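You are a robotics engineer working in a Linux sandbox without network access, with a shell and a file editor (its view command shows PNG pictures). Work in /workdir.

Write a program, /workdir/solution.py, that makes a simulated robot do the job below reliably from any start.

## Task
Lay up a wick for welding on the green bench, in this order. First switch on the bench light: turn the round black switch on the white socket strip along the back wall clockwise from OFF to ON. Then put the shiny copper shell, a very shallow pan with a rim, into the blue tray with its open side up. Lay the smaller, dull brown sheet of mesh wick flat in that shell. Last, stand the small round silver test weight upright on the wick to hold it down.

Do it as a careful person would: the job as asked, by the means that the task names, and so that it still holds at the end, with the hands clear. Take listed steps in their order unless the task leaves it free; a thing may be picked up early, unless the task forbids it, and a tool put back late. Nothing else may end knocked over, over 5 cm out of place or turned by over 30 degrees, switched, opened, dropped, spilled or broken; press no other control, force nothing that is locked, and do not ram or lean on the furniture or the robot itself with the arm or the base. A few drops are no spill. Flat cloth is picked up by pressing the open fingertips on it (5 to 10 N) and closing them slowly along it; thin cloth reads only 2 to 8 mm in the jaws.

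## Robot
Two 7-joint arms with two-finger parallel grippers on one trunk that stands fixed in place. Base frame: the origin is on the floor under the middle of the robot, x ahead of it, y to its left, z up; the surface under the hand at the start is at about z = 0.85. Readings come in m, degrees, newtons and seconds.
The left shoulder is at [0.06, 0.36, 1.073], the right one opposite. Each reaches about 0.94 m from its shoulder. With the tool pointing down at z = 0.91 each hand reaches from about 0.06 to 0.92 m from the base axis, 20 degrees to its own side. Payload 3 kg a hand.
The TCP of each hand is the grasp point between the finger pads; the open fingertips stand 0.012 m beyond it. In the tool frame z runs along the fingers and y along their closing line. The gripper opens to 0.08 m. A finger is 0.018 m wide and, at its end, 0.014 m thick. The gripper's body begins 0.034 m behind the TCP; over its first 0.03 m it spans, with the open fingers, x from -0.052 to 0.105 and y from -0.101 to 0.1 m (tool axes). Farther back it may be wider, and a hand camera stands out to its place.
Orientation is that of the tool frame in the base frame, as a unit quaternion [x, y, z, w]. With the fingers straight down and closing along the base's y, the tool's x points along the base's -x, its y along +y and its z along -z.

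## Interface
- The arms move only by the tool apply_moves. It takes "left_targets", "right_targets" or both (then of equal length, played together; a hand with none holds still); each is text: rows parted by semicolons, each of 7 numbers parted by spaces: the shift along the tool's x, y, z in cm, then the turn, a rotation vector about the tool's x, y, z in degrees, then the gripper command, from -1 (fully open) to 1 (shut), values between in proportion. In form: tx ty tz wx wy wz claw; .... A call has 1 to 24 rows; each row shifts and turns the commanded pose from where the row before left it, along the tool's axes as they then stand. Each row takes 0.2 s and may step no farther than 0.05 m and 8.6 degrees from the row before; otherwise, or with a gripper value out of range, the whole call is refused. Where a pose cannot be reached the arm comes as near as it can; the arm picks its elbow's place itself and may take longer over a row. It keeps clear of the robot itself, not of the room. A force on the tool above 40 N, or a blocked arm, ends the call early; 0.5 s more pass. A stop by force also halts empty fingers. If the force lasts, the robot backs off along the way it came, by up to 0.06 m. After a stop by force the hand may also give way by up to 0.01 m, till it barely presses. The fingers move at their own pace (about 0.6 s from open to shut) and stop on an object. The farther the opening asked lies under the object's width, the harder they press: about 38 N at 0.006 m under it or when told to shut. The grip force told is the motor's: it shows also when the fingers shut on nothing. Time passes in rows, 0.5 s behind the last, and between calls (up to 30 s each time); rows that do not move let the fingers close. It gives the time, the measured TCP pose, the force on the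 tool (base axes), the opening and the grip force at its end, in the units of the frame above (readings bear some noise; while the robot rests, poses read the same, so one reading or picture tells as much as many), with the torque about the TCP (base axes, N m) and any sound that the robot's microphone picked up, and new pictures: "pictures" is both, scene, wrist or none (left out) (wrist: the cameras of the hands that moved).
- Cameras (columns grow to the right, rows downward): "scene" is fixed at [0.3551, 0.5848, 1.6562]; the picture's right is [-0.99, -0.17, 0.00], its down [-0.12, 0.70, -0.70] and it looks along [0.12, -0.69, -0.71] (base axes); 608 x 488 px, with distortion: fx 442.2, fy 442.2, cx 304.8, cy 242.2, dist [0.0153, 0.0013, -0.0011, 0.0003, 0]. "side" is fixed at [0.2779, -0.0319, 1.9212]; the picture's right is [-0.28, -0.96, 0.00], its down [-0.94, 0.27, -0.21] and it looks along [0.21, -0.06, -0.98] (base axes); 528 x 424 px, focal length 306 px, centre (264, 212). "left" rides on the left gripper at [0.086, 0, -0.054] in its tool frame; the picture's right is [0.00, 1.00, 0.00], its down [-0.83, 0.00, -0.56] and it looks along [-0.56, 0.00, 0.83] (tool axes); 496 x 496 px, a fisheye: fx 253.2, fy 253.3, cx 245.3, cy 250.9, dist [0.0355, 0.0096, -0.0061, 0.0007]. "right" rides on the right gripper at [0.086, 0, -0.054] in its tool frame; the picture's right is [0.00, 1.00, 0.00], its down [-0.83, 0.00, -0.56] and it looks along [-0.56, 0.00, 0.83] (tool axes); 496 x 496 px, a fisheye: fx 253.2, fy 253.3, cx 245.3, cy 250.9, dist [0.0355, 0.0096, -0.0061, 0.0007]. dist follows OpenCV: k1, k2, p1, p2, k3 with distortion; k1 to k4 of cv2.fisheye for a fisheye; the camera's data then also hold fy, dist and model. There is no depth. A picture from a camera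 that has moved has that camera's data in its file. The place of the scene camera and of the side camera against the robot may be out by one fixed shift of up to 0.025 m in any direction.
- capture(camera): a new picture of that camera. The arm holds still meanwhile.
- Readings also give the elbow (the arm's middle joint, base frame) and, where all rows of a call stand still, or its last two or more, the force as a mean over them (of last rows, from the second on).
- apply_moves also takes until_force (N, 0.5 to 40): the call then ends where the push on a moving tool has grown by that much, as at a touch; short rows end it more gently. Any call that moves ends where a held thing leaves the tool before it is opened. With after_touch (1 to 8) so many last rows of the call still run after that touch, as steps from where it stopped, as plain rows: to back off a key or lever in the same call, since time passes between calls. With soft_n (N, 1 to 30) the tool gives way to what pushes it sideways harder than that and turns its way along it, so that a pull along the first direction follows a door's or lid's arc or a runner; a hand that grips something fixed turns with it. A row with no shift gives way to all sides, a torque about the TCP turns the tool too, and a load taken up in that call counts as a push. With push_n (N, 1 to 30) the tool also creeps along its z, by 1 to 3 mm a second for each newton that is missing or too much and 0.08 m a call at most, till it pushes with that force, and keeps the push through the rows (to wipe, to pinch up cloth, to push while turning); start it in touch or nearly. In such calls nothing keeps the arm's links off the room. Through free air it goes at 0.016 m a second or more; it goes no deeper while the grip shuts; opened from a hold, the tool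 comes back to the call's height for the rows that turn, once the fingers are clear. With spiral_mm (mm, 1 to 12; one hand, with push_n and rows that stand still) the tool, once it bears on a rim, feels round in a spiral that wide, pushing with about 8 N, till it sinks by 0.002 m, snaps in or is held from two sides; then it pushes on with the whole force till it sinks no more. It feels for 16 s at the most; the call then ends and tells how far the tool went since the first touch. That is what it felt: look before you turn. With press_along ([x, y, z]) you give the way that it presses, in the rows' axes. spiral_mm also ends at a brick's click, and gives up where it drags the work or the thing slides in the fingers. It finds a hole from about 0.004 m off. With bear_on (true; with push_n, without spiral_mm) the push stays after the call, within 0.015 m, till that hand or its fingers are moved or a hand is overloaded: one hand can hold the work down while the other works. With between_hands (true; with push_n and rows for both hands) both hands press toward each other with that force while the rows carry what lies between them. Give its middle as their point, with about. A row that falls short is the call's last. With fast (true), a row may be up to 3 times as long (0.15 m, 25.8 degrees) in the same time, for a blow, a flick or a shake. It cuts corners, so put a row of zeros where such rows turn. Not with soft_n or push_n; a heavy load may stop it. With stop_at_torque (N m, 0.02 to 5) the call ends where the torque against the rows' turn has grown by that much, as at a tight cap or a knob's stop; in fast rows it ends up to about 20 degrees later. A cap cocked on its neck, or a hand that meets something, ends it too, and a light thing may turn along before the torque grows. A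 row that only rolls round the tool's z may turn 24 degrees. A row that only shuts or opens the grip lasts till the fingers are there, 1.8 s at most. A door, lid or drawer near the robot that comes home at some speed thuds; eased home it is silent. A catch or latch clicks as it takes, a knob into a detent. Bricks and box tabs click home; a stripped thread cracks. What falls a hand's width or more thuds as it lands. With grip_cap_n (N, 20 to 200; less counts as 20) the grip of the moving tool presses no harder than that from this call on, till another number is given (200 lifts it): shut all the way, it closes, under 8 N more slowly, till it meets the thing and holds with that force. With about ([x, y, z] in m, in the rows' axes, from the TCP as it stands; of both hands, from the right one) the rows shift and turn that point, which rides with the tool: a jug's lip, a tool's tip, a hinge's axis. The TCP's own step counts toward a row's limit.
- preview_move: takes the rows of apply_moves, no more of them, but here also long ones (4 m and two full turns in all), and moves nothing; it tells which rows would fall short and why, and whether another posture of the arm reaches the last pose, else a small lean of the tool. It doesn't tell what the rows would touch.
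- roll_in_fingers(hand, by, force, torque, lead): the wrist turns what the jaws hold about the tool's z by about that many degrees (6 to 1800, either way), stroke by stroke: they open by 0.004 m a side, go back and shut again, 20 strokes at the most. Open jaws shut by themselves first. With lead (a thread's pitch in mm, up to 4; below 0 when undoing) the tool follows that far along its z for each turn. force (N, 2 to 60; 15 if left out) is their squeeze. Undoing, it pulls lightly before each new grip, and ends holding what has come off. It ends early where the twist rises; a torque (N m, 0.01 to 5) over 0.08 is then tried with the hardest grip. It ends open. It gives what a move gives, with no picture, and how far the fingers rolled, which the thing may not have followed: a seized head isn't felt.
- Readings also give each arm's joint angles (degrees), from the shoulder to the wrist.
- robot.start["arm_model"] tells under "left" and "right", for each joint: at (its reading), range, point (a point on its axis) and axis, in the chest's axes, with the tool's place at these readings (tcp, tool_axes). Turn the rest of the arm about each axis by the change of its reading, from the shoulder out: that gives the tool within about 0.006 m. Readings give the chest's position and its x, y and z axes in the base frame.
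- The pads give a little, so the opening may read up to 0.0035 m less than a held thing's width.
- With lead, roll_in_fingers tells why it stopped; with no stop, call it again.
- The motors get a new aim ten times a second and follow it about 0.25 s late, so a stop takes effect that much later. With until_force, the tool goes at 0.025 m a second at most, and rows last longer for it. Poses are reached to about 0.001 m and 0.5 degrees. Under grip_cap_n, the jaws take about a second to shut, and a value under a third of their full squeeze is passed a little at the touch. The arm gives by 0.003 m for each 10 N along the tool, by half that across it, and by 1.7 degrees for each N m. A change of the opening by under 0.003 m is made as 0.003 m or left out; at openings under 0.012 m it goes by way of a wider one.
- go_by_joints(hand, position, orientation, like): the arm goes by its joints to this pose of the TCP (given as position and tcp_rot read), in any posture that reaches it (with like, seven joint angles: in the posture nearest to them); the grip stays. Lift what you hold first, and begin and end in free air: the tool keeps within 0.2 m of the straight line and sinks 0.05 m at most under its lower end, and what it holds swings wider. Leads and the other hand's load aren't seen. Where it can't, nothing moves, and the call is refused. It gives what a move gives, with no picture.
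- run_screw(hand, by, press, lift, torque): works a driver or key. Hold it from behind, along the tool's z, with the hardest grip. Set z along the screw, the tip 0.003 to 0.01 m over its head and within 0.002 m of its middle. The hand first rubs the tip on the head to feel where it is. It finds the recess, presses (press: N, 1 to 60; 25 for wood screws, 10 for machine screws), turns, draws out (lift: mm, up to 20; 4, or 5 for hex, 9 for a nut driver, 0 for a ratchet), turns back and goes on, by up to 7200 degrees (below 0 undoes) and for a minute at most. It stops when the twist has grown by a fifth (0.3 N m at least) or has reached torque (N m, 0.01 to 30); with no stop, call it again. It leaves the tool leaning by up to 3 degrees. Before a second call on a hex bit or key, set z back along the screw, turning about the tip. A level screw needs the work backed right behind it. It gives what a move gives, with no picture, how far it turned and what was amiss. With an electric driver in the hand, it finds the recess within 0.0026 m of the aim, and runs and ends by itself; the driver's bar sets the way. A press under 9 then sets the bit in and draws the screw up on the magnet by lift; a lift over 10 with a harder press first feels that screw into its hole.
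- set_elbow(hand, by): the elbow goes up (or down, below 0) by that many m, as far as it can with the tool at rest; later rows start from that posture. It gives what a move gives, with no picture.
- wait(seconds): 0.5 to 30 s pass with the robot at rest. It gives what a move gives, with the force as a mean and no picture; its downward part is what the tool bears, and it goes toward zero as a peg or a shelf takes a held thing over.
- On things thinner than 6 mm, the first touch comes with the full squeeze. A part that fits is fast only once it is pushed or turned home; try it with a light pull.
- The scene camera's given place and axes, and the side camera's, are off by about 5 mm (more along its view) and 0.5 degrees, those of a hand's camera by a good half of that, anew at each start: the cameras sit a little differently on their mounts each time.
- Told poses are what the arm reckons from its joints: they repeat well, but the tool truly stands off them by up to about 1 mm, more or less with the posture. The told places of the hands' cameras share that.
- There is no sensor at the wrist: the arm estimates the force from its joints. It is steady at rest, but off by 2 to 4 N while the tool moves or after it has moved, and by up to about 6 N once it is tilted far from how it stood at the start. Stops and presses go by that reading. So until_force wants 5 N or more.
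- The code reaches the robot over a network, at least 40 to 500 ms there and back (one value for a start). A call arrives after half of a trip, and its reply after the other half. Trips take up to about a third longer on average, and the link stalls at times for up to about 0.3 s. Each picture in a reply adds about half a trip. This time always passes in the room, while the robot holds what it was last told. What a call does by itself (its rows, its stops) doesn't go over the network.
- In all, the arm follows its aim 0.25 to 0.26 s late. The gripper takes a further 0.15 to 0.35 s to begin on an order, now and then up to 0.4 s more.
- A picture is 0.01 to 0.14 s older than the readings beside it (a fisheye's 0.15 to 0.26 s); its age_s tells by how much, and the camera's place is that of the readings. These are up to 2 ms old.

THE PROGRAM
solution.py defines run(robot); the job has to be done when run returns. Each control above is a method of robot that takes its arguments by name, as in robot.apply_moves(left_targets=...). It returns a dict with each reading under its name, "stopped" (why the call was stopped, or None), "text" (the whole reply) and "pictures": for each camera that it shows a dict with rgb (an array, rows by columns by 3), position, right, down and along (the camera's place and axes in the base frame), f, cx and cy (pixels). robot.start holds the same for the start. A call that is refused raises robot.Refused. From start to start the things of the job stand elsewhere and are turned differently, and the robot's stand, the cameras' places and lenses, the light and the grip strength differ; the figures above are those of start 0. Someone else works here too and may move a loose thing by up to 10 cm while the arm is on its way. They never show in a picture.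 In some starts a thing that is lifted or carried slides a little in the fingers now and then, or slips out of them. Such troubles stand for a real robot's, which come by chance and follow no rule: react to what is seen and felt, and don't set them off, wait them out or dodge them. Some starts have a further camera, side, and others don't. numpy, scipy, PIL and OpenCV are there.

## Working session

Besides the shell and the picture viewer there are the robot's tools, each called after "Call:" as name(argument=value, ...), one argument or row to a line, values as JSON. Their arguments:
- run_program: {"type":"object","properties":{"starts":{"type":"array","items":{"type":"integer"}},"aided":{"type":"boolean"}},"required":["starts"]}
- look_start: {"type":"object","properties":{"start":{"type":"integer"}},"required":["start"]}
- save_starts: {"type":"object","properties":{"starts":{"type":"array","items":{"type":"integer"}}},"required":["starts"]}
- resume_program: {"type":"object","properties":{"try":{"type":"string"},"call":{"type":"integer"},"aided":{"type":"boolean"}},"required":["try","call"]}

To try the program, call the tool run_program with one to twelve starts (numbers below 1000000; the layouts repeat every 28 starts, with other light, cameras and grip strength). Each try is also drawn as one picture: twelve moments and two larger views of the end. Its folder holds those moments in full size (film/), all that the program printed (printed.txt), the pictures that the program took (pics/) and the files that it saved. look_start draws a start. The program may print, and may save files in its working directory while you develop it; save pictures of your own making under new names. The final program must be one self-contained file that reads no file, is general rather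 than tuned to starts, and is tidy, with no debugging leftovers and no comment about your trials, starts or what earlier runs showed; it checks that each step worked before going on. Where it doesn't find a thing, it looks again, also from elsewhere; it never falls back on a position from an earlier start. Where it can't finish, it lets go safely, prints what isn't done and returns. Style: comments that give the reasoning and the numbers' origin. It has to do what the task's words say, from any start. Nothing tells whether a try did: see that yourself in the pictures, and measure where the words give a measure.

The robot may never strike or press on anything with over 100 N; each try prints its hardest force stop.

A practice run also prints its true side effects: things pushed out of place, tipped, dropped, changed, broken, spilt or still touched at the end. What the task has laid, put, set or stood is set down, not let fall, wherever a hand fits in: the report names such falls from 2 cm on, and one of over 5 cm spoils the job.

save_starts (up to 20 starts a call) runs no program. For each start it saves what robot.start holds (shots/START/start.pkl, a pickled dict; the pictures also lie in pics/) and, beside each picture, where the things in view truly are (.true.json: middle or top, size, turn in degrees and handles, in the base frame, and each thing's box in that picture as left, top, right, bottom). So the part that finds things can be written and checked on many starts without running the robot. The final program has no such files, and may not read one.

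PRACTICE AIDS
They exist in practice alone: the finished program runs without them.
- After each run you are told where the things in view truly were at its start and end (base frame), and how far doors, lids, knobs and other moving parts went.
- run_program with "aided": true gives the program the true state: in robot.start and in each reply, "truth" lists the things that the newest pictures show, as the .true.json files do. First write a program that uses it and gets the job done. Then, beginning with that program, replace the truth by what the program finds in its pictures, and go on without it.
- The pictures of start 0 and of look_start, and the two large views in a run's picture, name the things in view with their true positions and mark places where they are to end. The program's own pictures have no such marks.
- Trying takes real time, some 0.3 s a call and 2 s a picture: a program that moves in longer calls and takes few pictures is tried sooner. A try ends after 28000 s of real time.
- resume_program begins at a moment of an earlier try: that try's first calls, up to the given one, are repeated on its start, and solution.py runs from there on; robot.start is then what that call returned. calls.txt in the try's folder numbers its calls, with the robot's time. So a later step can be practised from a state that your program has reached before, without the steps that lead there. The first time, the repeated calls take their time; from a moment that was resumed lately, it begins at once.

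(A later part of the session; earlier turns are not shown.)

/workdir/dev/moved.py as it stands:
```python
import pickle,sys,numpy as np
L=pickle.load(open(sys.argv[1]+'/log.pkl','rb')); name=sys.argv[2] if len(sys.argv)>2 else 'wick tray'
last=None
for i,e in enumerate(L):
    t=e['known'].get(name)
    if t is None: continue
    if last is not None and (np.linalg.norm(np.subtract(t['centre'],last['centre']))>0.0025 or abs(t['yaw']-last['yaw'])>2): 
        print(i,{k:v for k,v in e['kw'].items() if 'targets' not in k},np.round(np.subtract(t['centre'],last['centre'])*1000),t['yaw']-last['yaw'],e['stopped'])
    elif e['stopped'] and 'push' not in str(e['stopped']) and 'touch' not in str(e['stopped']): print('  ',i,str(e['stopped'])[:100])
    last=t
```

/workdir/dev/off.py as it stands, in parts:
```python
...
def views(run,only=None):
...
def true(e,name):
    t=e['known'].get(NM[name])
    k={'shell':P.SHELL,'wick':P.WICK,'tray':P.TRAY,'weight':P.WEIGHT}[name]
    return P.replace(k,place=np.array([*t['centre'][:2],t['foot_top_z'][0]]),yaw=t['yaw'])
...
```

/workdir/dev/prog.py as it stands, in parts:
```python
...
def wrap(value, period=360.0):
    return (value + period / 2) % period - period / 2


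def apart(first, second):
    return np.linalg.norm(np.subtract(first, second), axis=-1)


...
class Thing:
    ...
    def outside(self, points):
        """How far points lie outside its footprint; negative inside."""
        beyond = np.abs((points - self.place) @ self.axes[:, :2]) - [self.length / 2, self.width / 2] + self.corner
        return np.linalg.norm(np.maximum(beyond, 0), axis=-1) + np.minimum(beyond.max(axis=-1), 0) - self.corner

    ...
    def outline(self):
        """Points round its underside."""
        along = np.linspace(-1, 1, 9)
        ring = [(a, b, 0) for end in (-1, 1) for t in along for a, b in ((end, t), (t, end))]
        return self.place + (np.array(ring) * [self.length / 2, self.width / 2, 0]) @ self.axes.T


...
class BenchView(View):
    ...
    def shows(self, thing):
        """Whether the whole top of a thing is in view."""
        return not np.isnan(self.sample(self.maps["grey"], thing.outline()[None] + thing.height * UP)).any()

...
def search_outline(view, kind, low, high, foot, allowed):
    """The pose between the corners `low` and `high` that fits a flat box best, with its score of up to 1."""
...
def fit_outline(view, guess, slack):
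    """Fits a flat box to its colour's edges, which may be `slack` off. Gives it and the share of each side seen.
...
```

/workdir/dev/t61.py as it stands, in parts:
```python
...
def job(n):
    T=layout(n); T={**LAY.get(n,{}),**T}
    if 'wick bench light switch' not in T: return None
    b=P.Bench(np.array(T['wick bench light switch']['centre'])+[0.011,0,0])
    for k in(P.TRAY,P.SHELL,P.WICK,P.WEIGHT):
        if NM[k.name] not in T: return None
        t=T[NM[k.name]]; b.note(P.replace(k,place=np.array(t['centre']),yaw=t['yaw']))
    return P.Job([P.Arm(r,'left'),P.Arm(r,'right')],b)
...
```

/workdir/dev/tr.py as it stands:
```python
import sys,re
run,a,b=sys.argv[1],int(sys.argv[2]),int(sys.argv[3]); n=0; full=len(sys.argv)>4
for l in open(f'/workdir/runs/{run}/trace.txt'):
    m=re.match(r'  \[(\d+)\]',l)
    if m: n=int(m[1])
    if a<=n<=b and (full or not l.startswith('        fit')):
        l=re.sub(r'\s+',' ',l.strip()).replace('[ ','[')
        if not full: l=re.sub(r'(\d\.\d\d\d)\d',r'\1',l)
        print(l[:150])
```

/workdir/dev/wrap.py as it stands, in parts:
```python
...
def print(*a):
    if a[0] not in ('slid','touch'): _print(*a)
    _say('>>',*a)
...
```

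Call:
run_program(
  starts=[2866,2894,2881,2882,2856,2858],
  aided=true,
)

```text
start 2866: the program ran to its end; ended at 388 s after 203 calls; force stops 0; side effects: none; picture: runs/032_start2866/film.png
truly, at the start (base frame, m): wick bench light switch middle [0.929, 0.03, 1.05], turned to 0.0 degrees (shut 0.0, open 90.0); clean shell middle [0.5, -0.188, 0.852], turned -108.0 degrees; wick tray top [0.504, 0.062, 0.854], turned -95.0 degrees; mesh wick middle [0.349, -0.101, 0.851], turned -47.0 degrees; test weight middle [0.402, 0.266, 0.872], turned 114.0 degrees; spot welder ram middle [0.635, -0.4, 1.049], slid to -0.0 (shut 0.0, open 0.04); spot welder lever middle [0.674, -0.451, 1.172], turned to -0.0 degrees (shut 0.0, open 75.0); spot welder power switch middle [0.548, -0.17, 0.91], turned to 0.0 degrees (shut 0.0, open 90.0); wick tray middle [0.504, 0.062, 0.864], turned -95.0 degrees
truly, at the end (base frame, m): wick bench light switch middle [0.929, 0.03, 1.05], turned to 90.0 degrees (shut 0.0, open 90.0); clean shell middle [0.502, 0.018, 0.856], turned 174.0 degrees; wick tray top [0.504, 0.062, 0.854], turned -95.0 degrees; mesh wick middle [0.503, 0.016, 0.858], turned -7.0 degrees; test weight middle [0.504, 0.017, 0.881], turned 139.0 degrees; wick tray middle [0.504, 0.062, 0.864], turned -95.0 degrees; spot welder power switch middle [0.548, -0.17, 0.91], turned to 0.0 degrees (shut 0.0, open 90.0); hand brush middle [0.29, -0.761, 0.889], turned 90.0 degrees; spot welder lever middle [0.674, -0.451, 1.172], turned to -0.0 degrees (shut 0.0, open 75.0); spot welder ram middle [0.635, -0.4, 1.049], slid to -0.0 (shut 0.0, open 0.04); powder spoon middle [0.39, -0.68, 0.857], turned -10.0 degrees; powder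 cup middle [0.43, -0.77, 0.888], turned 90.0 degrees
truly, parts that move: wick bench light switch turns from 0 (shut) to 90 (open) degrees: 0 at the start, 0 to 90 on the way, 90 at the end; spot welder ram slides from 0 (shut) to 40 (open) mm: -0 at the start, -0 to -0 on the way, -0 at the end; spot welder lever turns from 0 (shut) to 75 (open) degrees: -0 at the start, -0 to -0 on the way, -0 at the end; spot welder power switch turns from 0 (shut) to 90 (open) degrees: 0 at the start, 0 to 0 on the way, 0 at the end; wick bench shells drawer slides from 0 (shut) to 384 (open) mm: 0 at the start, 0 to 0 on the way, 0 at the end; wick bench powder drawer slides from 0 (shut) to 384 (open) mm: 0 at the start, 0 to 0 on the way, 0 at the end
DROP shell -4 -> [-81.  16.  20.] tilt 23 call 62
With the shell: dropped
DROP wick -3 -> [-54.  58.  22.] tilt 21 call 98
With the wick: dropped
END wick [-1.2  1.9  2. ] yaw -1 tilt 0 | weight [-0.9 -1.1 23. ] tilt 0 | shell [44.  2. -8.] 0
Done: the light switched on, the shell in the tray, the wick in the shell, the weight upright on the wick

start 2894: the program ran to its end; ended at 454 s after 223 calls; force stops 3, the hardest at 40 N; side effects: none; picture: runs/032_start2894/film.png
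truly, at the start (base frame, m): wick bench light switch middle [0.929, 0.03, 1.05], turned to 0.0 degrees (shut 0.0, open 90.0); clean shell middle [0.5, -0.188, 0.852], turned -108.0 degrees; wick tray top [0.504, 0.062, 0.854], turned -95.0 degrees; mesh wick middle [0.349, -0.101, 0.851], turned -47.0 degrees; test weight middle [0.402, 0.266, 0.872], turned 114.0 degrees; spot welder ram middle [0.635, -0.4, 1.049], slid to -0.0 (shut 0.0, open 0.04); spot welder power switch middle [0.548, -0.17, 0.91], turned to 0.0 degrees (shut 0.0, open 90.0); spot welder lever middle [0.674, -0.451, 1.172], turned to -0.0 degrees (shut 0.0, open 75.0); mesh roll middle [0.759, 0.17, 1.6], turned -91.0 degrees; wick tray middle [0.504, 0.062, 0.864], turned -95.0 degrees
truly, at the end (base frame, m): wick bench light switch middle [0.929, 0.03, 1.05], turned to 90.0 degrees (shut 0.0, open 90.0); clean shell middle [0.491, 0.041, 0.856], turned -175.0 degrees; wick tray top [0.48, 0.043, 0.854], turned -85.0 degrees; mesh wick middle [0.49, 0.039, 0.858], turned 4.0 degrees; test weight middle [0.491, 0.041, 0.881], turned 57.0 degrees; wick tray middle [0.48, 0.043, 0.864], turned -85.0 degrees; spot welder power switch middle [0.548, -0.17, 0.91], turned to 0.0 degrees (shut 0.0, open 90.0); hand brush middle [0.29, -0.761, 0.889], turned 90.0 degrees; spot welder lever middle [0.674, -0.451, 1.172], turned to -0.0 degrees (shut 0.0, open 75.0); spot welder ram middle [0.635, -0.4, 1.049], slid to -0.0 (shut 0.0, open 0.04); powder spoon middle [0.39, -0.68, 0.857], turned -10.0 degrees; powder cup middle [0.43, -0.77, 0.888], turned 90.0 degrees
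truly, parts that move: wick bench light switch turns from 0 (shut) to 90 (open) degrees: 0 at the start, 0 to 90 on the way, 90 at the end; spot welder ram slides from 0 (shut) to 40 (open) mm: -0 at the start, -0 to -0 on the way, -0 at the end; spot welder power switch turns from 0 (shut) to 90 (open) degrees: 0 at the start, 0 to 0 on the way, 0 at the end; spot welder lever turns from 0 (shut) to 75 (open) degrees: -0 at the start, -0 to -0 on the way, -0 at the end
With the shell: the shell isn't under the fingertips
DROP shell -3 -> [-84.  15.  20.] tilt 24 call 74
With the shell: dropped
DROP wick -18 -> [-31.  58.  22.] tilt 21 call 125
With the wick: dropped
With the weight: the weight slipped out of the fingers
With the weight: the weight slipped out of the fingers
END wick [1.2 1.9 2. ] yaw -1 tilt 0 | weight [-1.2 -1.9 23. ] tilt 0 | shell [ 3. 11. -8.] 0
Done: the light switched on, the shell in the tray, the wick in the shell, the weight upright on the wick

start 2881: the program ran to its end; ended at 744 s after 441 calls; force stops 0; side effects: wick tray was pushed out of place; picture: runs/032_start2881/film.png
truly, at the start (base frame, m): wick bench light switch middle [0.929, 0.03, 1.05], turned to 0.0 degrees (shut 0.0, open 90.0); clean shell middle [0.416, -0.172, 0.852], turned 177.0 degrees; wick tray top [0.384, 0.094, 0.854], turned 18.0 degrees; mesh wick middle [0.264, 0.271, 0.851], turned -42.0 degrees; test weight middle [0.469, 0.293, 0.872], turned -76.0 degrees; spot welder power switch middle [0.548, -0.17, 0.91], turned to 0.0 degrees (shut 0.0, open 90.0); spot welder ram middle [0.635, -0.4, 1.049], slid to -0.0 (shut 0.0, open 0.04); spot welder lever middle [0.674, -0.451, 1.172], turned to -0.0 degrees (shut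 0.0, open 75.0)
truly, at the end (base frame, m): wick bench light switch middle [0.929, 0.03, 1.05], turned to 90.0 degrees (shut 0.0, open 90.0); clean shell middle [0.233, 0.265, 0.856], turned 172.0 degrees; wick tray top [0.282, 0.273, 0.854], turned -8.0 degrees; mesh wick middle [0.258, 0.325, 0.855], turned -8.0 degrees; test weight middle [0.469, 0.293, 0.872], turned -76.0 degrees; spot welder ram middle [0.635, -0.4, 1.049], slid to -0.0 (shut 0.0, open 0.04); spot welder lever middle [0.674, -0.451, 1.172], turned to -0.0 degrees (shut 0.0, open 75.0); spot welder power switch middle [0.548, -0.17, 0.91], turned to 0.0 degrees (shut 0.0, open 90.0); wick tray middle [0.282, 0.273, 0.864], turned -8.0 degrees
truly, parts that move: wick bench light switch turns from 0 (shut) to 90 (open) degrees: 0 at the start, 0 to 90 on the way, 90 at the end; spot welder power switch turns from 0 (shut) to 90 (open) degrees: 0 at the start, 0 to 0 on the way, 0 at the end; spot welder ram slides from 0 (shut) to 40 (open) mm: -0 at the start, -0 to -0 on the way, -0 at the end; spot welder lever turns from 0 (shut) to 75 (open) degrees: -0 at the start, -0 to -0 on the way, -0 at the end; wick bench shells drawer slides from 0 (shut) to 384 (open) mm: 0 at the start, 0 to 0 on the way, 0 at the end; wick bench powder drawer slides from 0 (shut) to 384 (open) mm: 0 at the start, 0 to 0 on the way, 0 at the end
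DROP shell -45 -> [-29. -32.  18.] tilt 16 call 46
With the shell: dropped
With the wick: the wick isn't where it was seen
DROP wick -14 -> [-8. 56. 18.] tilt 28 call 91
With the wick: dropped
On the way to a close look: the right hand didn't get where it was sent: None
On the way to a close look: the right hand didn't get where it was sent: None
On the way to a close look: the right hand didn't get where it was sent: None
END wick [-16.4 -62.9  -1. ] yaw 0 tilt 0 | weight [-213.4    2.3   17. ] tilt 0 | shell [-47. -15.  -8.] 0
Giving up: not found: shell
Not done: the wick in the shell, the weight upright on the wick

start 2882: the program ran to its end; ended at 335 s after 194 calls; force stops 1, the hardest at 40 N; side effects: none; picture: runs/032_start2882/film.png
truly, at the start (base frame, m): wick bench light switch middle [0.929, 0.03, 1.05], turned to 0.0 degrees (shut 0.0, open 90.0); clean shell middle [0.33, -0.317, 0.852], turned 74.0 degrees; wick tray top [0.472, -0.136, 0.854], turned -86.0 degrees; mesh wick middle [0.274, -0.016, 0.851], turned -61.0 degrees; test weight middle [0.382, 0.239, 0.872], turned 97.0 degrees; spot welder ram middle [0.635, -0.4, 1.049], slid to -0.0 (shut 0.0, open 0.04); spot welder power switch middle [0.548, -0.17, 0.91], turned to 0.0 degrees (shut 0.0, open 90.0); spot welder lever middle [0.674, -0.451, 1.172], turned to -0.0 degrees (shut 0.0, open 75.0); wick tray middle [0.472, -0.136, 0.864], turned -86.0 degrees
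truly, at the end (base frame, m): wick bench light switch middle [0.929, 0.03, 1.05], turned to 90.0 degrees (shut 0.0, open 90.0); clean shell middle [0.464, -0.116, 0.856], turned -176.0 degrees; wick tray top [0.473, -0.136, 0.854], turned -86.0 degrees; mesh wick middle [0.463, -0.117, 0.858], turned 2.0 degrees; test weight middle [0.465, -0.116, 0.881], turned 55.0 degrees; spot welder power switch middle [0.548, -0.17, 0.91], turned to 0.0 degrees (shut 0.0, open 90.0); wick tray middle [0.473, -0.136, 0.864], turned -86.0 degrees; spot welder ram middle [0.635, -0.4, 1.049], slid to -0.0 (shut 0.0, open 0.04); spot welder lever middle [0.674, -0.451, 1.172], turned to -0.0 degrees (shut 0.0, open 75.0); contact thermometer middle [0.375, 0.814, 0.862], turned 70.0 degrees
truly, parts that move: wick bench light switch turns from 0 (shut) to 90 (open) degrees: 0 at the start, 0 to 90 on the way, 90 at the end; spot welder ram slides from 0 (shut) to 40 (open) mm: -0 at the start, -0 to -0 on the way, -0 at the end; spot welder power switch turns from 0 (shut) to 90 (open) degrees: 0 at the start, 0 to 0 on the way, 0 at the end; spot welder lever turns from 0 (shut) to 75 (open) degrees: -0 at the start, -0 to -0 on the way, -0 at the end; wick bench shells drawer slides from 0 (shut) to 384 (open) mm: 0 at the start, 0 to 0 on the way, 0 at the end
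DROP shell 5 -> [-34. 104.  20.] tilt 24 call 46
With the shell: dropped
DROP wick -32 -> [32. 46. 19.] tilt 17 call 108
With the wick: dropped
With the wick: the wick isn't where it was seen
With the wick: the wick isn't where it was seen
With the wick: the wick isn't where it was seen
With the wick: the wick isn't where it was seen
END wick [1.1 0.9 2. ] yaw -2 tilt 0 | weight [-2.1 -0.9 23. ] tilt 0 | shell [-21.  -8.  -8.] 0
Done: the light switched on, the shell in the tray, the wick in the shell, the weight upright on the wick

start 2856: the program ran to its end; ended at 359 s after 178 calls; force stops 1, the hardest at 40 N; side effects: none; picture: runs/032_start2856/film.png
truly, at the start (base frame, m): wick bench light switch middle [0.929, -0.02, 1.05], turned to 0.0 degrees (shut 0.0, open 90.0); clean shell middle [0.401, -0.214, 0.852], turned 152.0 degrees; wick tray top [0.47, 0.019, 0.854], turned -115.0 degrees; mesh wick middle [0.272, 0.112, 0.851], turned 159.0 degrees; test weight middle [0.303, 0.026, 0.872], turned -126.0 degrees; spot welder power switch middle [0.548, -0.22, 0.91], turned to 0.0 degrees (shut 0.0, open 90.0); spot welder ram middle [0.635, -0.45, 1.049], slid to -0.0 (shut 0.0, open 0.04); spot welder lever middle [0.674, -0.501, 1.172], turned to -0.0 degrees (shut 0.0, open 75.0); wick tray middle [0.47, 0.019, 0.864], turned -115.0 degrees
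truly, at the end (base frame, m): wick bench light switch middle [0.929, -0.02, 1.05], turned to 90.0 degrees (shut 0.0, open 90.0); clean shell middle [0.474, 0.017, 0.856], turned 155.0 degrees; wick tray top [0.47, 0.02, 0.854], turned -115.0 degrees; mesh wick middle [0.474, 0.019, 0.858], turned 155.0 degrees; test weight middle [0.475, 0.017, 0.881], turned -122.0 degrees; wick tray middle [0.47, 0.02, 0.864], turned -115.0 degrees; spot welder power switch middle [0.548, -0.22, 0.91], turned to 0.0 degrees (shut 0.0, open 90.0); spot welder lever middle [0.674, -0.501, 1.172], turned to -0.0 degrees (shut 0.0, open 75.0); spot welder ram middle [0.635, -0.45, 1.049], slid to -0.0 (shut 0.0, open 0.04); hand brush middle [0.29, -0.811, 0.889], turned 90.0 degrees; powder spoon middle [0.39, -0.73, 0.857], turned -10.0 degrees
truly, parts that move: wick bench light switch turns from 0 (shut) to 90 (open) degrees: 0 at the start, 0 to 90 on the way, 90 at the end; spot welder power switch turns from 0 (shut) to 90 (open) degrees: 0 at the start, 0 to 0 on the way, 0 at the end; spot welder ram slides from 0 (shut) to 40 (open) mm: -0 at the start, -0 to -0 on the way, -0 at the end; spot welder lever turns from 0 (shut) to 75 (open) degrees: -0 at the start, -0 to -0 on the way, -0 at the end; wick bench shells drawer slides from 0 (shut) to 384 (open) mm: 0 at the start, 0 to 0 on the way, 0 at the end
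DROP shell 3 -> [-141.  -17.   16.] tilt 25 call 59
With the shell: dropped
DROP wick -3 -> [26. 58. 22.] tilt 21 call 133
With the wick: dropped
END wick [ 0.8 -1.8  2. ] yaw 0 tilt 0 | weight [-1.8  1.4 23. ] tilt 0 | shell [ 1.  5. -8.] 0
Done: the light switched on, the shell in the tray, the wick in the shell, the weight upright on the wick

start 2858: the program ran to its end; ended at 422 s after 201 calls; force stops 2, the hardest at 40 N; side effects: none; picture: runs/032_start2858/film.png
truly, at the start (base frame, m): wick bench light switch middle [0.929, 0.03, 1.05], turned to 0.0 degrees (shut 0.0, open 90.0); clean shell middle [0.4, -0.141, 0.852], turned -108.0 degrees; wick tray top [0.496, 0.205, 0.854], turned 44.0 degrees; mesh wick middle [0.436, -0.006, 0.851], turned -177.0 degrees; test weight middle [0.291, 0.099, 0.872], turned 86.0 degrees; spot welder ram middle [0.635, -0.4, 1.049], slid to -0.0 (shut 0.0, open 0.04); spot welder lever middle [0.674, -0.451, 1.172], turned to -0.0 degrees (shut 0.0, open 75.0); spot welder power switch middle [0.548, -0.17, 0.91], turned to 0.0 degrees (shut 0.0, open 90.0); wick tray middle [0.496, 0.205, 0.864], turned 44.0 degrees
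truly, at the end (base frame, m): wick bench light switch middle [0.929, 0.03, 1.05], turned to 90.0 degrees (shut 0.0, open 90.0); clean shell middle [0.478, 0.177, 0.856], turned -46.0 degrees; wick tray top [0.496, 0.205, 0.854], turned 43.0 degrees; mesh wick middle [0.478, 0.175, 0.858], turned 133.0 degrees; test weight middle [0.479, 0.177, 0.881], turned 84.0 degrees; wick tray middle [0.496, 0.205, 0.864], turned 43.0 degrees; hand brush middle [0.29, -0.761, 0.889], turned 90.0 degrees; spot welder power switch middle [0.548, -0.17, 0.91], turned to 0.0 degrees (shut 0.0, open 90.0); spot welder lever middle [0.674, -0.451, 1.172], turned to -0.0 degrees (shut 0.0, open 75.0); spot welder ram middle [0.635, -0.4, 1.049], slid to -0.0 (shut 0.0, open 0.04); powder spoon middle [0.39, -0.68, 0.857], turned -10.0 degrees; powder cup middle [0.43, -0.77, 0.888], turned 90.0 degrees
truly, parts that move: wick bench light switch turns from 0 (shut) to 90 (open) degrees: 0 at the start, 0 to 90 on the way, 90 at the end; spot welder ram slides from 0 (shut) to 40 (open) mm: -0 at the start, -0 to -0 on the way, -0 at the end; spot welder lever turns from 0 (shut) to 75 (open) degrees: -0 at the start, -0 to -0 on the way, -0 at the end; spot welder power switch turns from 0 (shut) to 90 (open) degrees: 0 at the start, 0 to 0 on the way, 0 at the end
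DROP shell -31 -> [-69. -14.   6.] tilt 0 call 70
With the shell: dropped
DROP wick -12 -> [-84. -27.  20.] tilt 24 call 135
With the wick: dropped
END wick [ 1.4 -1.4  2. ] yaw -1 tilt 0 | weight [-0.7  2.1 23. ] tilt 0 | shell [-32.  -8.  -8.] 0
Done: the light switched on, the shell in the tray, the wick in the shell, the weight upright on the wick
```

```bash
cd /workdir; python dev/moved.py runs/032_start2881 | grep -v stopped | head -40; python dev/tr.py 032_start2881 46 150 | cut -c1-135 | sed 's/q\[[^]]*\]//; s/stopped in row/S/' | grep -v "w0.079\|w0.080\|go_by" | head -120
```

```text
140 {'push_n': 4} [ -7. -14.   0.] 2.0 None
151 {'push_n': 4} [-5. 22.  0.] -2.0 None
161 {'push_n': 4} [-10.   9.   0.] -1.0 None
173 {'push_n': 4} [-8.  8.  0.] -1.0 None
185 {'push_n': 4} [-8. 10.  0.] -1.0 None
197 {'push_n': 4} [-10.   8.   0.] -2.0 None
209 {'push_n': 4} [-7.  9.  0.] -3.0 None
221 {'push_n': 4} [-5.  7.  0.] -1.0 None
233 {'push_n': 4} [-4.  8.  0.] -1.0 None
245 {'push_n': 4} [-5.  7.  0.] -1.0 None
257 {'push_n': 4} [-5. 10.  0.] -2.0 None
269 {'push_n': 4} [-3.  6.  0.] -1.0 None
281 {'push_n': 4} [-4. 10.  0.] -1.0 None
293 {'push_n': 4} [-3.  9.  0.] -1.0 None
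305 {'push_n': 4} [-4. 10.  0.] -2.0 None
317 {'push_n': 4} [-1.  9.  0.] -1.0 None
329 {'push_n': 4} [-2.  8.  0.] -1.0 None
352 {'push_n': 4} [-2.  8.  0.] -2.0 None
364 {'push_n': 4} [-3.  5.  0.] 0.0 None
376 {'push_n': 4} [-3. 11.  0.] -1.0 None
388 {'push_n': 4} [-1.  5.  0.] -1.0 None
400 {'push_n': 4} [-1.  5.  0.] -1.0 None
412 {'push_n': 4} [-2.  9.  0.] -1.0 None
>> With the shell: dropped
confirm tray True err [-0.3 -0.3] z0.0 y0.0 tilt0
find shell 0.74
update_leaning True err [0.7 -3.3] z0.0 y-2.0 tilt16
next_action ##### step shell: shell (array([0.383, 0.093, 0.854 ]), np.float64(198.0397968378036))
[54] 96 apply r [0.365 0.048 0.935] F[0 1 0] w0.035 
[55] 98 apply r [0.366 0.049 0.904] F[0 0 0] w0.016 
[56] 99 apply r [0.366 0.048 0.904] F[0 0 0] w0.016 
find shell 0.49
[57] 101 apply r [0.366 0.049 0.885] F[1 1 1] w0.016  S 7 (right hand): the force on the tool cha
[58] 103 apply r [0.366 0.048 0.885] F[-1 -1 0] w0.016  S 3 (right hand): the force on the tool c
[59] 104 apply r [0.366 0.048 0.885] F[-1 -1 0] w0.016 
[60] 109 apply r [0.379 0.077 0.869] F[-1 -2 4] w0.016 
[61] 111 apply r [0.382 0.085 0.869] F[0 -2 4] w0.016 
[62] 112 apply r [0.382 0.086 0.886] F[-1 -1 -2] w0.016 
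[63] 113 apply r [0.382 0.085 0.935 ] F[-2 1 -2] w0.016 
confirm tray True err [-0. -1.9] z0.0 y-0.0 tilt0
find shell 0.97 [0.376 0.075 0.854 ] 5.9 err [-0.1 -2.3] z0.0 y-0.1 tilt0
next_action ##### step wick: wick None
[66] 118 apply r [0.261 0.268 0.961] F[0 -1 -1] w0.070 
[67] 119 apply r [0.261 0.268 0.961] F[0 -2 0] w0.070 
find wick 0.89 [0.264 0.269 0.85 ] 137.0 err [0.6 -1.2] z0.0 y-1.0 tilt0
[68] 120 apply r [0.264 0.269 0.961] F[-2 1 -1] w0.070 
[69] 121 apply r [0.265 0.270 0.901] F[0 2 -1] w0.070 
[70] 122 apply r [0.265 0.270 0.902] F[0 2 0] w0.070 
find wick 1.00 [0.341 0.244 0.85 ] 134.6 err [-0.6 -2.2] z0.0 y-0.4 tilt0
>> With the wick: the wick isn't where it was seen
[71] 124 apply r [0.265 0.269 0.922] F[0 0 -2] w0.070 
[72] 125 apply r [0.265 0.269 0.934] F[-1 0 -2] w0.070 
confirm tray False err [-0. -1.9] z0.0 y-0.0 tilt0
find tray 0.23
confirm shell False err [-0.1 -2.3] z0.0 y-0.1 tilt0
find wick 0.98 [0.341 0.244 0.85 ] 134.5 err [-0.4 -2.3] z0.0 y-0.5 tilt0
next_action ##### step wick: wick None
[75] 128 apply r [0.341 0.245 0.962 ] F[-2 1 -2] w0.070 
[76] 129 apply r [0.341 0.245 0.962 ] F[-1 1 -2] w0.070 
find weight 0.69 [0.468 0.290 0.85 ] 0.0 err [-0.4 -2.2] z0.0 y76.0 tilt0
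find wick 0.99 [0.342 0.245 0.85 ] 134.3 err [0.2 -1.8] z0.0 y-0.7 tilt0
[77] 130 apply r [0.342 0.245 0.902 ] F[-1 0 0] w0.070 
[78] 131 apply r [0.343 0.245 0.902] F[0 0 0] w0.070 
find wick 0.99 [0.341 0.245 0.85 ] 134.4 err [-0.1 -1.7] z0.0 y-0.6 tilt0
[79] 132 apply r [0.341 0.245 0.902] F[-1 0 -1] w0.070 
[80] 134 apply r [0.342 0.245 0.869] F[1 1 0] w0.070 
[81] 135 apply r [0.342 0.245 0.869] F[1 1 0] w0.070 
find wick 0.99 [0.341 0.245 0.85 ] 134.3 err [-0.1 -1.6] z0.0 y-0.7 tilt0
[82] 138 apply r [0.342 0.245 0.862] F[0 0 1] w0.070  S 11 (right hand): the force on the tool ch
[83] 139 apply r [0.342 0.245 0.862] F[0 0 0] w0.070 
find wick 0.96 [0.341 0.245 0.85 ] 134.6 err [-0.2 -1.6] z0.0 y-0.4 tilt0
[84] 140 apply r [0.342 0.245 0.866] F[1 -1 -2] w0.070 
[85] 143 apply r [0.342 0.245 0.862 ] F[0 0 -1] w0.070  S 11 (right hand): the force on the tool 
[86] 144 apply r [0.342 0.245 0.862 ] F[0 0 -1] w0.070 
[87] 146 apply r [0.341 0.245 0.862 ] F[0 0 -1] w0.055 
[88] 149 apply r [0.360 0.153 0.902] F[0 0 0] w0.055 
[89] 150 apply r [0.360 0.153 0.902] F[0 1 0] w0.066 
[90] 151 apply r [0.360 0.153 0.902] F[0 0 -1] w0.066 
[91] 152 apply r [0.360 0.153 0.902] F[0 0 0] w0.066 
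>> With the wick: dropped
[92] 153 apply r [0.360 0.153 0.922 ] F[0 1 -1] w0.066 
[93] 154 apply r [0.360 0.153 0.935] F[-1 0 -1] w0.066 
confirm tray True err [0.5 -1.3] z0.0 y0.1 tilt0
confirm shell True err [0.2 -0.3] z0.0 y-0.3 tilt0
find wick 0.74 [0.360 0.145 0.854 ] 18.1 err [1.8 2.5] z0.0 y0.1 tilt28
next_action ##### step wick: shell (array([0.335, 0.076, 0.85 ]), np.float64(18.142746893721))
[96] 159 apply r [0.377 0.077 0.935] F[-1 0 0] w0.050 
[97] 161 apply r [0.377 0.077 0.903] F[-1 0 2] w0.016 
[98] 161 apply r [0.377 0.077 0.904] F[-1 -1 2] w0.016 
find shell 0.71 [0.377 0.076 0.854 ] 5.9 err [0.1 -0.8] z0.0 y-0.1 tilt0
[99] 166 apply r [0.377 0.076 0.869] F[0 0 1] w0.016  S 19 (right hand): the force on the tool 
[100] 167 apply r [0.377 0.076 0.869] F[0 0 2] w0.016 
[101] 170 apply r [0.335 0.076 0.869] F[2 0 4] w0.016 
[102] 172 apply r [0.334 0.076 0.887] F[0 1 -2] w0.016 
[103] 173 apply r [0.335 0.076 0.934] F[0 -1 -1] w0.016 
confirm tray True err [0.9 -1.1] z0.0 y0.0 tilt0
find shell 0.83 [0.336 0.076 0.854 ] 17.9 err [0.6 -1.3] z0.0 y-0.1 tilt0
confirm tray True err [0.3 -1. ] z0.0 y0.1 tilt0
confirm shell True err [0.2 -1.1] z0.0 y0.6 tilt0
find wick 0.68
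update_on_shell True [44.2 62.5 0. ] err [0.1 3.2] z0.0 y-1.4 tilt30
update_leaning True err [-0.9 0.8] z0.0 y2.0 tilt30
next_action ##### step wick: wick (array([0.433, 0.109, 0.85 ]), np.float64(18.09106654643184))
[111] 187 apply r [0.363 0.130 0.934] F[0 1 0] w0.040 
[112] 189 apply r [0.363 0.129 0.901] F[-1 2 0] w0.015 
[113] 190 apply r [0.363 0.129 0.902 ] F[-1 2 0] w0.015 
find wick 0.53
[114] 192 apply r [0.364 0.130 0.876] F[-1 0 2] w0.015  S 9 (right hand): the force on the tool ch
[115] 194 apply r [0.363 0.130 0.876] F[0 0 1] w0.015  S 3 (right hand): the force on the tool cha
[116] 194 apply r [0.362 0.130 0.876] F[0 0 0] w0.015 
[117] 200 apply r [0.390 0.116 0.869] F[-1 1 3] w0.015 
[118] 202 apply r [0.397 0.111 0.869] F[-2 2 4] w0.015 
[119] 203 apply r [0.397 0.111 0.887] F[-1 -1 -1] w0.015 
[120] 204 apply r [0.397 0.110 0.934] F[0 0 -3] w0.015 
confirm tray True err [-1. -1.2] z0.0 y-0.1 tilt0
confirm shell False err [-17.8 10.9] z0.0 y1.6 tilt0
find wick 0.56
update_on_shell False
update_leaning True err [-0.2 3.6] z0.0 y-3.0 tilt27
next_action ##### step wick: wick (array([0.336, 0.076, 0.854 ]), np.float64(18.63254276175344))
[123] 209 apply r [0.368 0.130 0.935] F[0 0 -1] w0.051 
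[124] 211 apply r [0.370 0.128 0.902] F[0 0 0] w0.015 
[125] 212 apply r [0.369 0.129 0.902] F[1 1 0] w0.015 
find wick 0.60
[126] 214 apply r [0.369 0.129 0.877 ] F[1 -1 2] w0.015  S 9 (right hand): the force on the tool 
[127] 216 apply r [0.369 0.129 0.877] F[-1 0 0] w0.015  S 4 (right hand): the force on the tool c
[128] 216 apply r [0.369 0.129 0.877] F[-1 0 1] w0.015 
[129] 222 apply r [0.358 0.101 0.867] F[0 2 5] w0.015 
[130] 224 apply r [0.355 0.093 0.867] F[0 2 4] w0.015 
[131] 225 apply r [0.354 0.091 0.885] F[1 0 -2] w0.015 
[132] 226 apply r [0.354 0.092 0.934] F[-1 1 -3] w0.015 
confirm tray True err [-0.8 -1.4] z0.0 y-0.1 tilt0
confirm shell False err [-18.8 29.9] z0.0 y3.6 tilt0
find shell 0.61
find wick 0.95
update_on_shell True [35. 32. 3.5] err [0.1 -3.6] z3.5 y1.6 tilt0
next_action ##### step wick: wick (array([0.336, 0.076, 0.854 ]), np.float64(18.63254276175344))
[135] 232 apply r [0.359 0.119 0.935] F[0 0 0] w0.065 
[136] 234 apply r [0.358 0.118 0.905] F[0 -1 1] w0.020 
[137] 234 apply r [0.359 0.118 0.905 ] F[0 1 0] w0.016 
find wick 0.80
[138] 239 apply r [0.359 0.118 0.867] F[-1 1 2] w0.016 
[139] 240 apply r [0.359 0.118 0.867] F[-1 1 2] w0.016 
```

```bash
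cd /workdir/dev; cat > t75.py <<'E'
from t61 import *
import sys
# shell search wherever the wick is near it
for run in sys.argv[1:]:
    j=job(int(run.split('start')[1])%28); b=j.bench; k=0
    for e,a,v in views('../runs/'+run):
        s,w,t=(true(e,n) for n in('shell','wick','tray'))
        if t.outside(s.place)>0 or s.outside(w.outline()).min()>0.01 or a.width<0.079 or a.position[2]<0.92 or P.apart(a.position[:2],s.place[:2])>.15: continue
        k+=1
        if k>14: break
        g,sc=P.search_outline(v,P.SHELL,s.place-.12,s.place+.12,P.TRAY_FLOOR,b.on_mat); g2,sides=P.fit_outline(v,g,0.006)
        print(run[-4:],e['i'],v.shows(s),round(sc,2),sides,((g2.place-s.place)[:2]*1000).round(1),round(P.wrap(g2.yaw-s.yaw,180),1),'wick',((w.place-s.place)@s.axes*1000).round()[:2])
E
python t75.py 032_start2881 032_start2894 032_start2866 032_start2858 030_start2881
```

```text
2881 95 True 0.77 [1.   0.3  0.75 1.  ] [ 0.2 -0.3] -0.3 wick [ 11. -68.]
2881 105 True 0.84 [1.   1.   0.55 1.  ] [ 0.6 -1.3] -0.1 wick [-42. -59.]
2881 107 True 0.56 [0.65 0.15 1.   0.  ] [18.8 63.8] -0.2 wick [-42. -59.]
2881 122 False 0.74 [1.   0.1  0.45 0.3 ] [ 3.8 83.1] -3.4 wick [-33. -71.]
2881 134 False 0.61 [0.8  0.85 1.   0.  ] [-1.1 -2.2] -0.7 wick [-23. -71.]
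2881 144 False 0.6 [1.   0.   0.65 0.3 ] [-6.3 44.8] 88.7 wick [-13. -63.]
2881 155 True 0.76 [1.   1.   0.15 1.  ] [-1.  -1.5] -0.0 wick [-11. -64.]
2881 165 True 0.75 [1.   1.   0.15 1.  ] [-1.1 -1.3] -0.1 wick [-12. -63.]
2881 167 False 0.6 [1.   0.   0.65 0.3 ] [-5.6 44.7] 89.7 wick [-12. -63.]
2881 177 True 0.76 [1.   1.   0.15 1.  ] [-0.7 -1.6] -0.3 wick [-13. -63.]
2881 179 False 0.59 [1.   0.   0.65 0.3 ] [-3.8 44.9] 89.4 wick [-13. -63.]
2881 189 True 0.76 [1.  1.  0.2 1. ] [-1.  -1.7] -0.1 wick [-13. -63.]
2881 191 False 0.59 [1.   0.   0.65 0.3 ] [-3.3 44.9] 89.1 wick [-13. -63.]
2881 201 True 0.75 [1.  1.  0.2 1. ] [-1.3 -1.3] 0.4 wick [-13. -64.]
2894 129 True 0.72 [0.3 1.  0.6 1. ] [-2.4 -1.1] 0.1 wick [47. 22.]
2894 141 True 0.71 [0.3  1.   0.55 1.  ] [-2.  -1.7] 0.8 wick [43. 23.]
2894 153 True 0.71 [1.  0.2 1.  0.3] [-2.7 -1.7] 0.5 wick [25. 14.]
2894 163 True 0.96 [1. 1. 1. 1.] [-1.7 -1.7] -0.1 wick [3. 2.]
2894 185 True 0.98 [1. 1. 1. 1.] [-2.3 -0.9] 0.1 wick [3. 2.]
2894 203 True 0.97 [1. 1. 1. 1.] [-1.3 -1.7] -0.2 wick [1. 2.]
2894 222 True 0.97 [1. 1. 1. 1.] [-1.6 -0.4] -0.1 wick [1. 2.]
2866 102 True 0.76 [1.   0.   1.   0.05] [-7.  -0.4] 1.0 wick [45.  9.]
2866 117 True 0.8 [0. 1. 1. 1.] [-4.3 -2.4] 0.6 wick [33.  8.]
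2866 133 True 0.93 [1.   0.35 0.4  1.  ] [-2.4 -2.9] -0.2 wick [3. 1.]
2866 151 True 0.95 [1.   0.85 1.   1.  ] [-0.6 -0.2] -0.9 wick [3. 1.]
2866 173 True 0.94 [1.  0.7 1.  1. ] [-3.4  0.8] -0.5 wick [3. 1.]
2866 183 True 0.94 [1.   0.5  0.95 1.  ] [-3.4  0.5] -0.3 wick [-1.  2.]
2866 202 True 0.9 [1.  0.9 1.  1. ] [-3.1  1.5] -0.2 wick [-1.  2.]
2858 139 False 0.65 [0.85 0.9  0.25 1.  ] [-0.1  1.6] -0.3 wick [ 19. -50.]
2858 154 True 0.66 [1.   0.4  0.15 1.  ] [-1.6  0. ] -0.6 wick [ 12. -25.]
2858 164 True 0.93 [1. 1. 1. 1.] [-1.3  0.5] -0.5 wick [ 1. -1.]
2858 182 True 0.95 [1. 1. 1. 1.] [0.3 1.1] 0.1 wick [ 1. -1.]
2858 200 True 0.96 [1. 1. 1. 1.] [-1.1  1.1] -0.4 wick [ 1. -1.]
2881 140 True 0.74 [1.   1.   0.05 0.8 ] [-1.4 -0.7] -0.3 wick [  5. -59.]
2881 153 True 0.86 [1.  1.  0.7 1. ] [-0.2 -1.1] -0.6 wick [ 52. -59.]
2881 155 True 0.86 [1.   1.   0.65 0.65] [-1.5 -1.9] -0.2 wick [ 52. -59.]
2881 169 True 0.84 [1.   0.95 0.65 1.  ] [-0.5 -3.3] 0.5 wick [ 52. -60.]
2881 179 True 0.88 [0.8 1.  0.8 1. ] [-1.3 -2.1] -0.6 wick [ 62. -57.]
2881 181 True 0.88 [1.  1.  0.8 0.8] [-1.6 -2.4] -0.2 wick [ 62. -57.]
2881 192 True 0.86 [1.   1.   0.75 1.  ] [-0.2 -2.3] 0.2 wick [ 58. -58.]
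2881 202 True 0.86 [0.5  1.   0.75 1.  ] [-0.7 -1.9] -0.3 wick [ 59. -57.]
2881 204 False 0.62 [0.95 1.   0.75 0.  ] [-1.5 -2.7] -0.7 wick [ 59. -57.]
2881 214 True 0.85 [0.9  1.   0.75 1.  ] [-1.2 -1.8] -0.9 wick [ 59. -58.]
2881 216 True 0.86 [1.   1.   0.75 0.85] [-2.4 -2.6] -0.7 wick [ 59. -58.]
2881 227 True 0.85 [1.   1.   0.7  0.95] [ 0.2 -2.4] -0.6 wick [ 54. -58.]
2881 238 True 0.76 [1.   0.5  0.65 1.  ] [-0.9 -3. ] -0.1 wick [ 54. -29.]
2881 248 True 0.83 [1.   0.8  0.75 1.  ] [-0.7 -2.5] -0.6 wick [ 60. -47.]
```

```bash
cd /workdir; python dev/moved.py runs/032_start2894 | grep -v stopped | head; python dev/tr.py 032_start2894 28 165 | cut -c1-135 | sed 's/q\[[^]]*\]//; s/stopped in row/S/' | grep -v "w0.079\|w0.080\|go_by" | awk '/\[5[0-9]\]/{skip=1} /dropped/{skip=0} /step wick: wick None/{skip=1} !skip' | head -110
```

```text
148 {'push_n': 4} [-4.  0.  0.] 0.0 None
find tray 0.81 [0.503 0.060 0.85 ] 85.8 err [-0.9 -1.1] z0.0 y0.8 tilt0
find tray 0.73 [0.501 0.061 0.85 ] 85.5 err [-2.5 -0.1] z0.0 y0.5 tilt0
find shell 0.83 [0.498 -0.189 0.85 ] 72.2 err [-1.2 -1.3] z0.0 y0.2 tilt0
find shell 0.92 [0.496 -0.189 0.85 ] 71.7 err [-3.2 -1. ] z0.0 y-0.3 tilt0
find wick 0.95 [0.348 -0.103 0.85 ] 133.3 err [-0.3 -2. ] z0.0 y0.3 tilt0
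find wick 0.97 [0.347 -0.102 0.85 ] 133.0 err [-1.5 -1.4] z0.0 y0.0 tilt0
find weight 0.76 [0.397 0.264 0.85 ] 0.0 err [-4.8 -1.6] z0.0 y66.0 tilt0
find weight 0.60 [0.458 -0.205 0.85 ] 78.0 err [56.2 -471.6] z0.0 y-36.0 tilt0 LYING
next_action ##### step shell: shell (array([0.426, -0.189 , 0.85 ]), np.float64(71.6951678718639))
[32] 74 apply l [0.468 -0.211 0.934] F[-1 2 0] w0.016 
[33] 76 apply l [0.468 -0.211 0.901] F[0 1 0] w0.016 
[34] 77 apply l [0.468 -0.210 0.901] F[0 1 0] w0.016 
find shell 0.63
[35] 82 apply l [0.467 -0.211 0.862] F[-1 1 4] w0.016 
[36] 83 apply l [0.467 -0.211 0.862] F[-1 1 4] w0.016 
>> With the shell: the shell isn't under the fingertips
[37] 85 apply l [0.468 -0.211 0.881] F[0 1 -2] w0.016 
[38] 86 apply l [0.468 -0.211 0.934] F[2 1 0] w0.016 
[39] 88 apply l [0.468 -0.212 1.100] F[0 3 -1] w0.016 
confirm tray True err [-1.5 1.9] z0.0 y0.5 tilt0
find shell 0.97 [0.493 -0.134 0.85 ] 71.1 err [-0.8 0.3] z0.0 y0.1 tilt0
next_action ##### step shell: shell (array([0.415, -0.179, 0.85 ]), np.float64(71.1092039805861))
[47] 111 apply r [0.480 -0.109 0.935 ] F[-2 -2 3] w0.015 
[48] 113 apply r [0.480 -0.108 0.901 ] F[-2 -1 1] w0.015 
[49] 114 apply r [0.480 -0.108 0.901] F[-2 -1 1] w0.015 
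find shell 0.82 [0.492 -0.134 0.85 ] 70.9 err [-1.3 0.4] z0.0 y-0.1 tilt0
>> With the shell: dropped
confirm tray True err [-0.2 0.8] z0.0 y0.6 tilt0
find shell 0.49
update_leaning True err [-1.2 -9.2] z0.0 y5.0 tilt21
next_action ##### step shell: shell (array([0.503, 0.062, 0.854 ]), np.float64(175.5707910632268))
[82] 178 apply r [0.488 0.003 0.934] F[-2 -1 0] w0.016 
[83] 180 apply r [0.487 0.003 0.904 ] F[-3 -3 0] w0.016 
[84] 181 apply r [0.487 0.004 0.904] F[-4 -1 1] w0.016 
find shell 0.42
[85] 184 apply r [0.487 0.002 0.88 ] F[-3 0 1] w0.016  S 9 (right hand): the force on the tool ch
[86] 185 apply r [0.488 0.003 0.88 ] F[-2 0 3] w0.016  S 3 (right hand): the force on the tool ch
[87] 186 apply r [0.488 0.003 0.880] F[-2 0 3] w0.016 
[88] 192 apply r [0.495 0.032 0.869] F[-4 -4 4] w0.016 
[89] 194 apply r [0.498 0.040 0.869] F[-2 -2 3] w0.016 
[90] 196 apply r [0.498 0.040 0.888 ] F[-4 -3 -1] w0.016 
[91] 197 apply r [0.498 0.041 0.935 ] F[0 -2 0] w0.016 
confirm tray True err [-0.1 0.2] z0.0 y0.2 tilt0
find shell 0.96 [0.487 0.011 0.854 ] 175.0 err [-0.4 -0.3] z0.0 y0.0 tilt0
next_action ##### step wick: shell (array([0.503, 0.062, 0.854 ]), np.float64(175.1650802430747))
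[94] 203 apply r [0.487 0.012 0.935] F[-2 0 0] w0.015 
[95] 205 apply r [0.488 0.011 0.904] F[-3 -1 2] w0.015 
[96] 206 apply r [0.488 0.011 0.904] F[-3 -1 2] w0.015 
find shell 0.79 [0.486 0.012 0.854 ] 175.2 err [-1.1 0.2] z0.0 y0.2 tilt0
[97] 211 apply r [0.487 0.011 0.869] F[-2 0 2] w0.015  S 19 (right hand): the force on the tool c
[98] 212 apply r [0.487 0.011 0.869] F[-2 0 2] w0.015 
[99] 216 apply r [0.503 0.062 0.869] F[-3 -3 5] w0.015 
[100] 218 apply r [0.503 0.062 0.888] F[-3 0 -2] w0.015 
[101] 219 apply r [0.502 0.062 0.935] F[-2 -2 -1] w0.015 
confirm tray True err [-0.1 0.6] z0.0 y0.5 tilt0
find shell 0.95 [0.501 0.054 0.854 ] 175.4 err [-0.1 -0.5] z0.0 y-0.6 tilt0
confirm tray True err [0.6 1.4] z0.0 y0.4 tilt0
confirm shell True err [-1.2 0.6] z0.0 y-1.0 tilt0
find wick 0.97 [0.348 -0.101 0.85 ] 133.1 err [-0.1 -0.1] z0.0 y0.1 tilt0
>> With the wick: dropped
[126] 266 apply l [0.440 0.036 0.922 ] F[1 0 -1] w0.066 
[127] 267 apply l [0.440 0.036 0.934] F[1 2 0] w0.066 
confirm tray True err [-0.7 -0.4] z0.0 y0.7 tilt0
confirm shell True err [-2.4 -1.1] z0.0 y0.1 tilt0
find wick 0.53
update_on_shell True [40.5 23.4 3.5] err [3.6 -2.7] z0.5 y5.1 tilt17
update_leaning True err [-7.9 8.4] z-3.0 y-85.0 tilt17
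next_action ##### step wick: wick (array([0.499, 0.053, 0.854 ]), np.float64(176.0872895506568))
[130] 274 apply l [0.464 0.051 0.934] F[1 2 0] w0.016 
[131] 276 apply l [0.464 0.051 0.902] F[1 2 2] w0.016 
[132] 277 apply l [0.464 0.051 0.902] F[2 2 2] w0.016 
find wick 0.57
[133] 279 apply l [0.465 0.050 0.882] F[2 2 3] w0.015  S 8 (left hand): the force on the tool chang
[134] 281 apply l [0.464 0.051 0.882] F[2 1 1] w0.015  S 3 (left hand): the force on the tool chang
[135] 282 apply l [0.464 0.051 0.882] F[1 1 1] w0.016 
[136] 288 apply l [0.495 0.058 0.873] F[-2 0 2] w0.016 
[137] 290 apply l [0.504 0.059 0.870] F[-2 -1 1] w0.016 
[138] 292 apply l [0.505 0.059 0.890] F[0 0 -1] w0.016 
[139] 293 apply l [0.504 0.060 0.934] F[0 0 1] w0.016 
confirm tray True err [-1.4 -0.8] z0.0 y0.7 tilt0
confirm shell True err [-2. -1.7] z0.0 y0.8 tilt0
find wick 0.50
update_on_shell True [48.2 19.3 0. ] err [-6.5 1.5] z-3.0 y-1.2 tilt16
update_leaning True err [-3.6 0. ] z-3.0 y0.0 tilt16
next_action ##### step wick: wick (array([0.502 , 0.053, 0.854 ]), np.float64(175.8406746715048))
[142] 299 apply l [0.462 0.034 0.935] F[2 2 -1] w0.015 
[143] 301 apply l [0.462 0.035 0.902] F[0 2 0] w0.015 
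[144] 302 apply l [0.462 0.035 0.902] F[0 2 0] w0.015 
find wick 0.48
[145] 305 apply l [0.463 0.035 0.883] F[0 3 1] w0.015  S 8 (left hand): the force on the tool passed
[146] 306 apply l [0.463 0.034 0.882] F[3 3 6] w0.015  S 4 (left hand): the force on the tool passed
[147] 308 apply l [0.463 0.034 0.882] F[1 4 3] w0.015 
[148] 313 apply l [0.491 0.044 0.871] F[-1 1 3] w0.015 
[149] 315 apply l [0.499 0.047 0.871] F[0 1 4] w0.015 
[150] 317 apply l [0.500 0.047 0.889] F[0 2 0] w0.015 
[151] 318 apply l [0.499 0.047 0.935] F[2 1 0] w0.015 
confirm tray True err [-1.7 -0.9] z0.0 y-0.1 tilt0
confirm shell True err [-2.7 -1.7] z0.0 y0.5 tilt0
find wick 0.65
update_on_shell True [24.5 13. 3.5] err [-2. -1.1] z0.5 y1.5 tilt0
next_action ##### step wick: wick (array([0.504, 0.053, 0.854 ]), np.float64(176.4565375805403))
[154] 325 apply l [0.478 0.041 0.934] F[0 2 0] w0.015 
[155] 327 apply l [0.478 0.042 0.906] F[0 3 2] w0.015 
[156] 328 apply l [0.478 0.042 0.906] F[0 2 1] w0.015 
find wick 0.65
[157] 333 apply l [0.479 0.041 0.871 ] F[2 0 2] w0.015  S 17 (left hand): the force on the tool chan
[158] 334 apply l [0.479 0.041 0.871 ] F[2 0 2] w0.015 
[159] 337 apply l [0.505 0.053 0.871] F[-3 0 4] w0.015 
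[160] 339 apply l [0.504 0.053 0.889] F[1 0 -2] w0.015 
[161] 340 apply l [0.504 0.053 0.935] F[0 1 0] w0.015 
```

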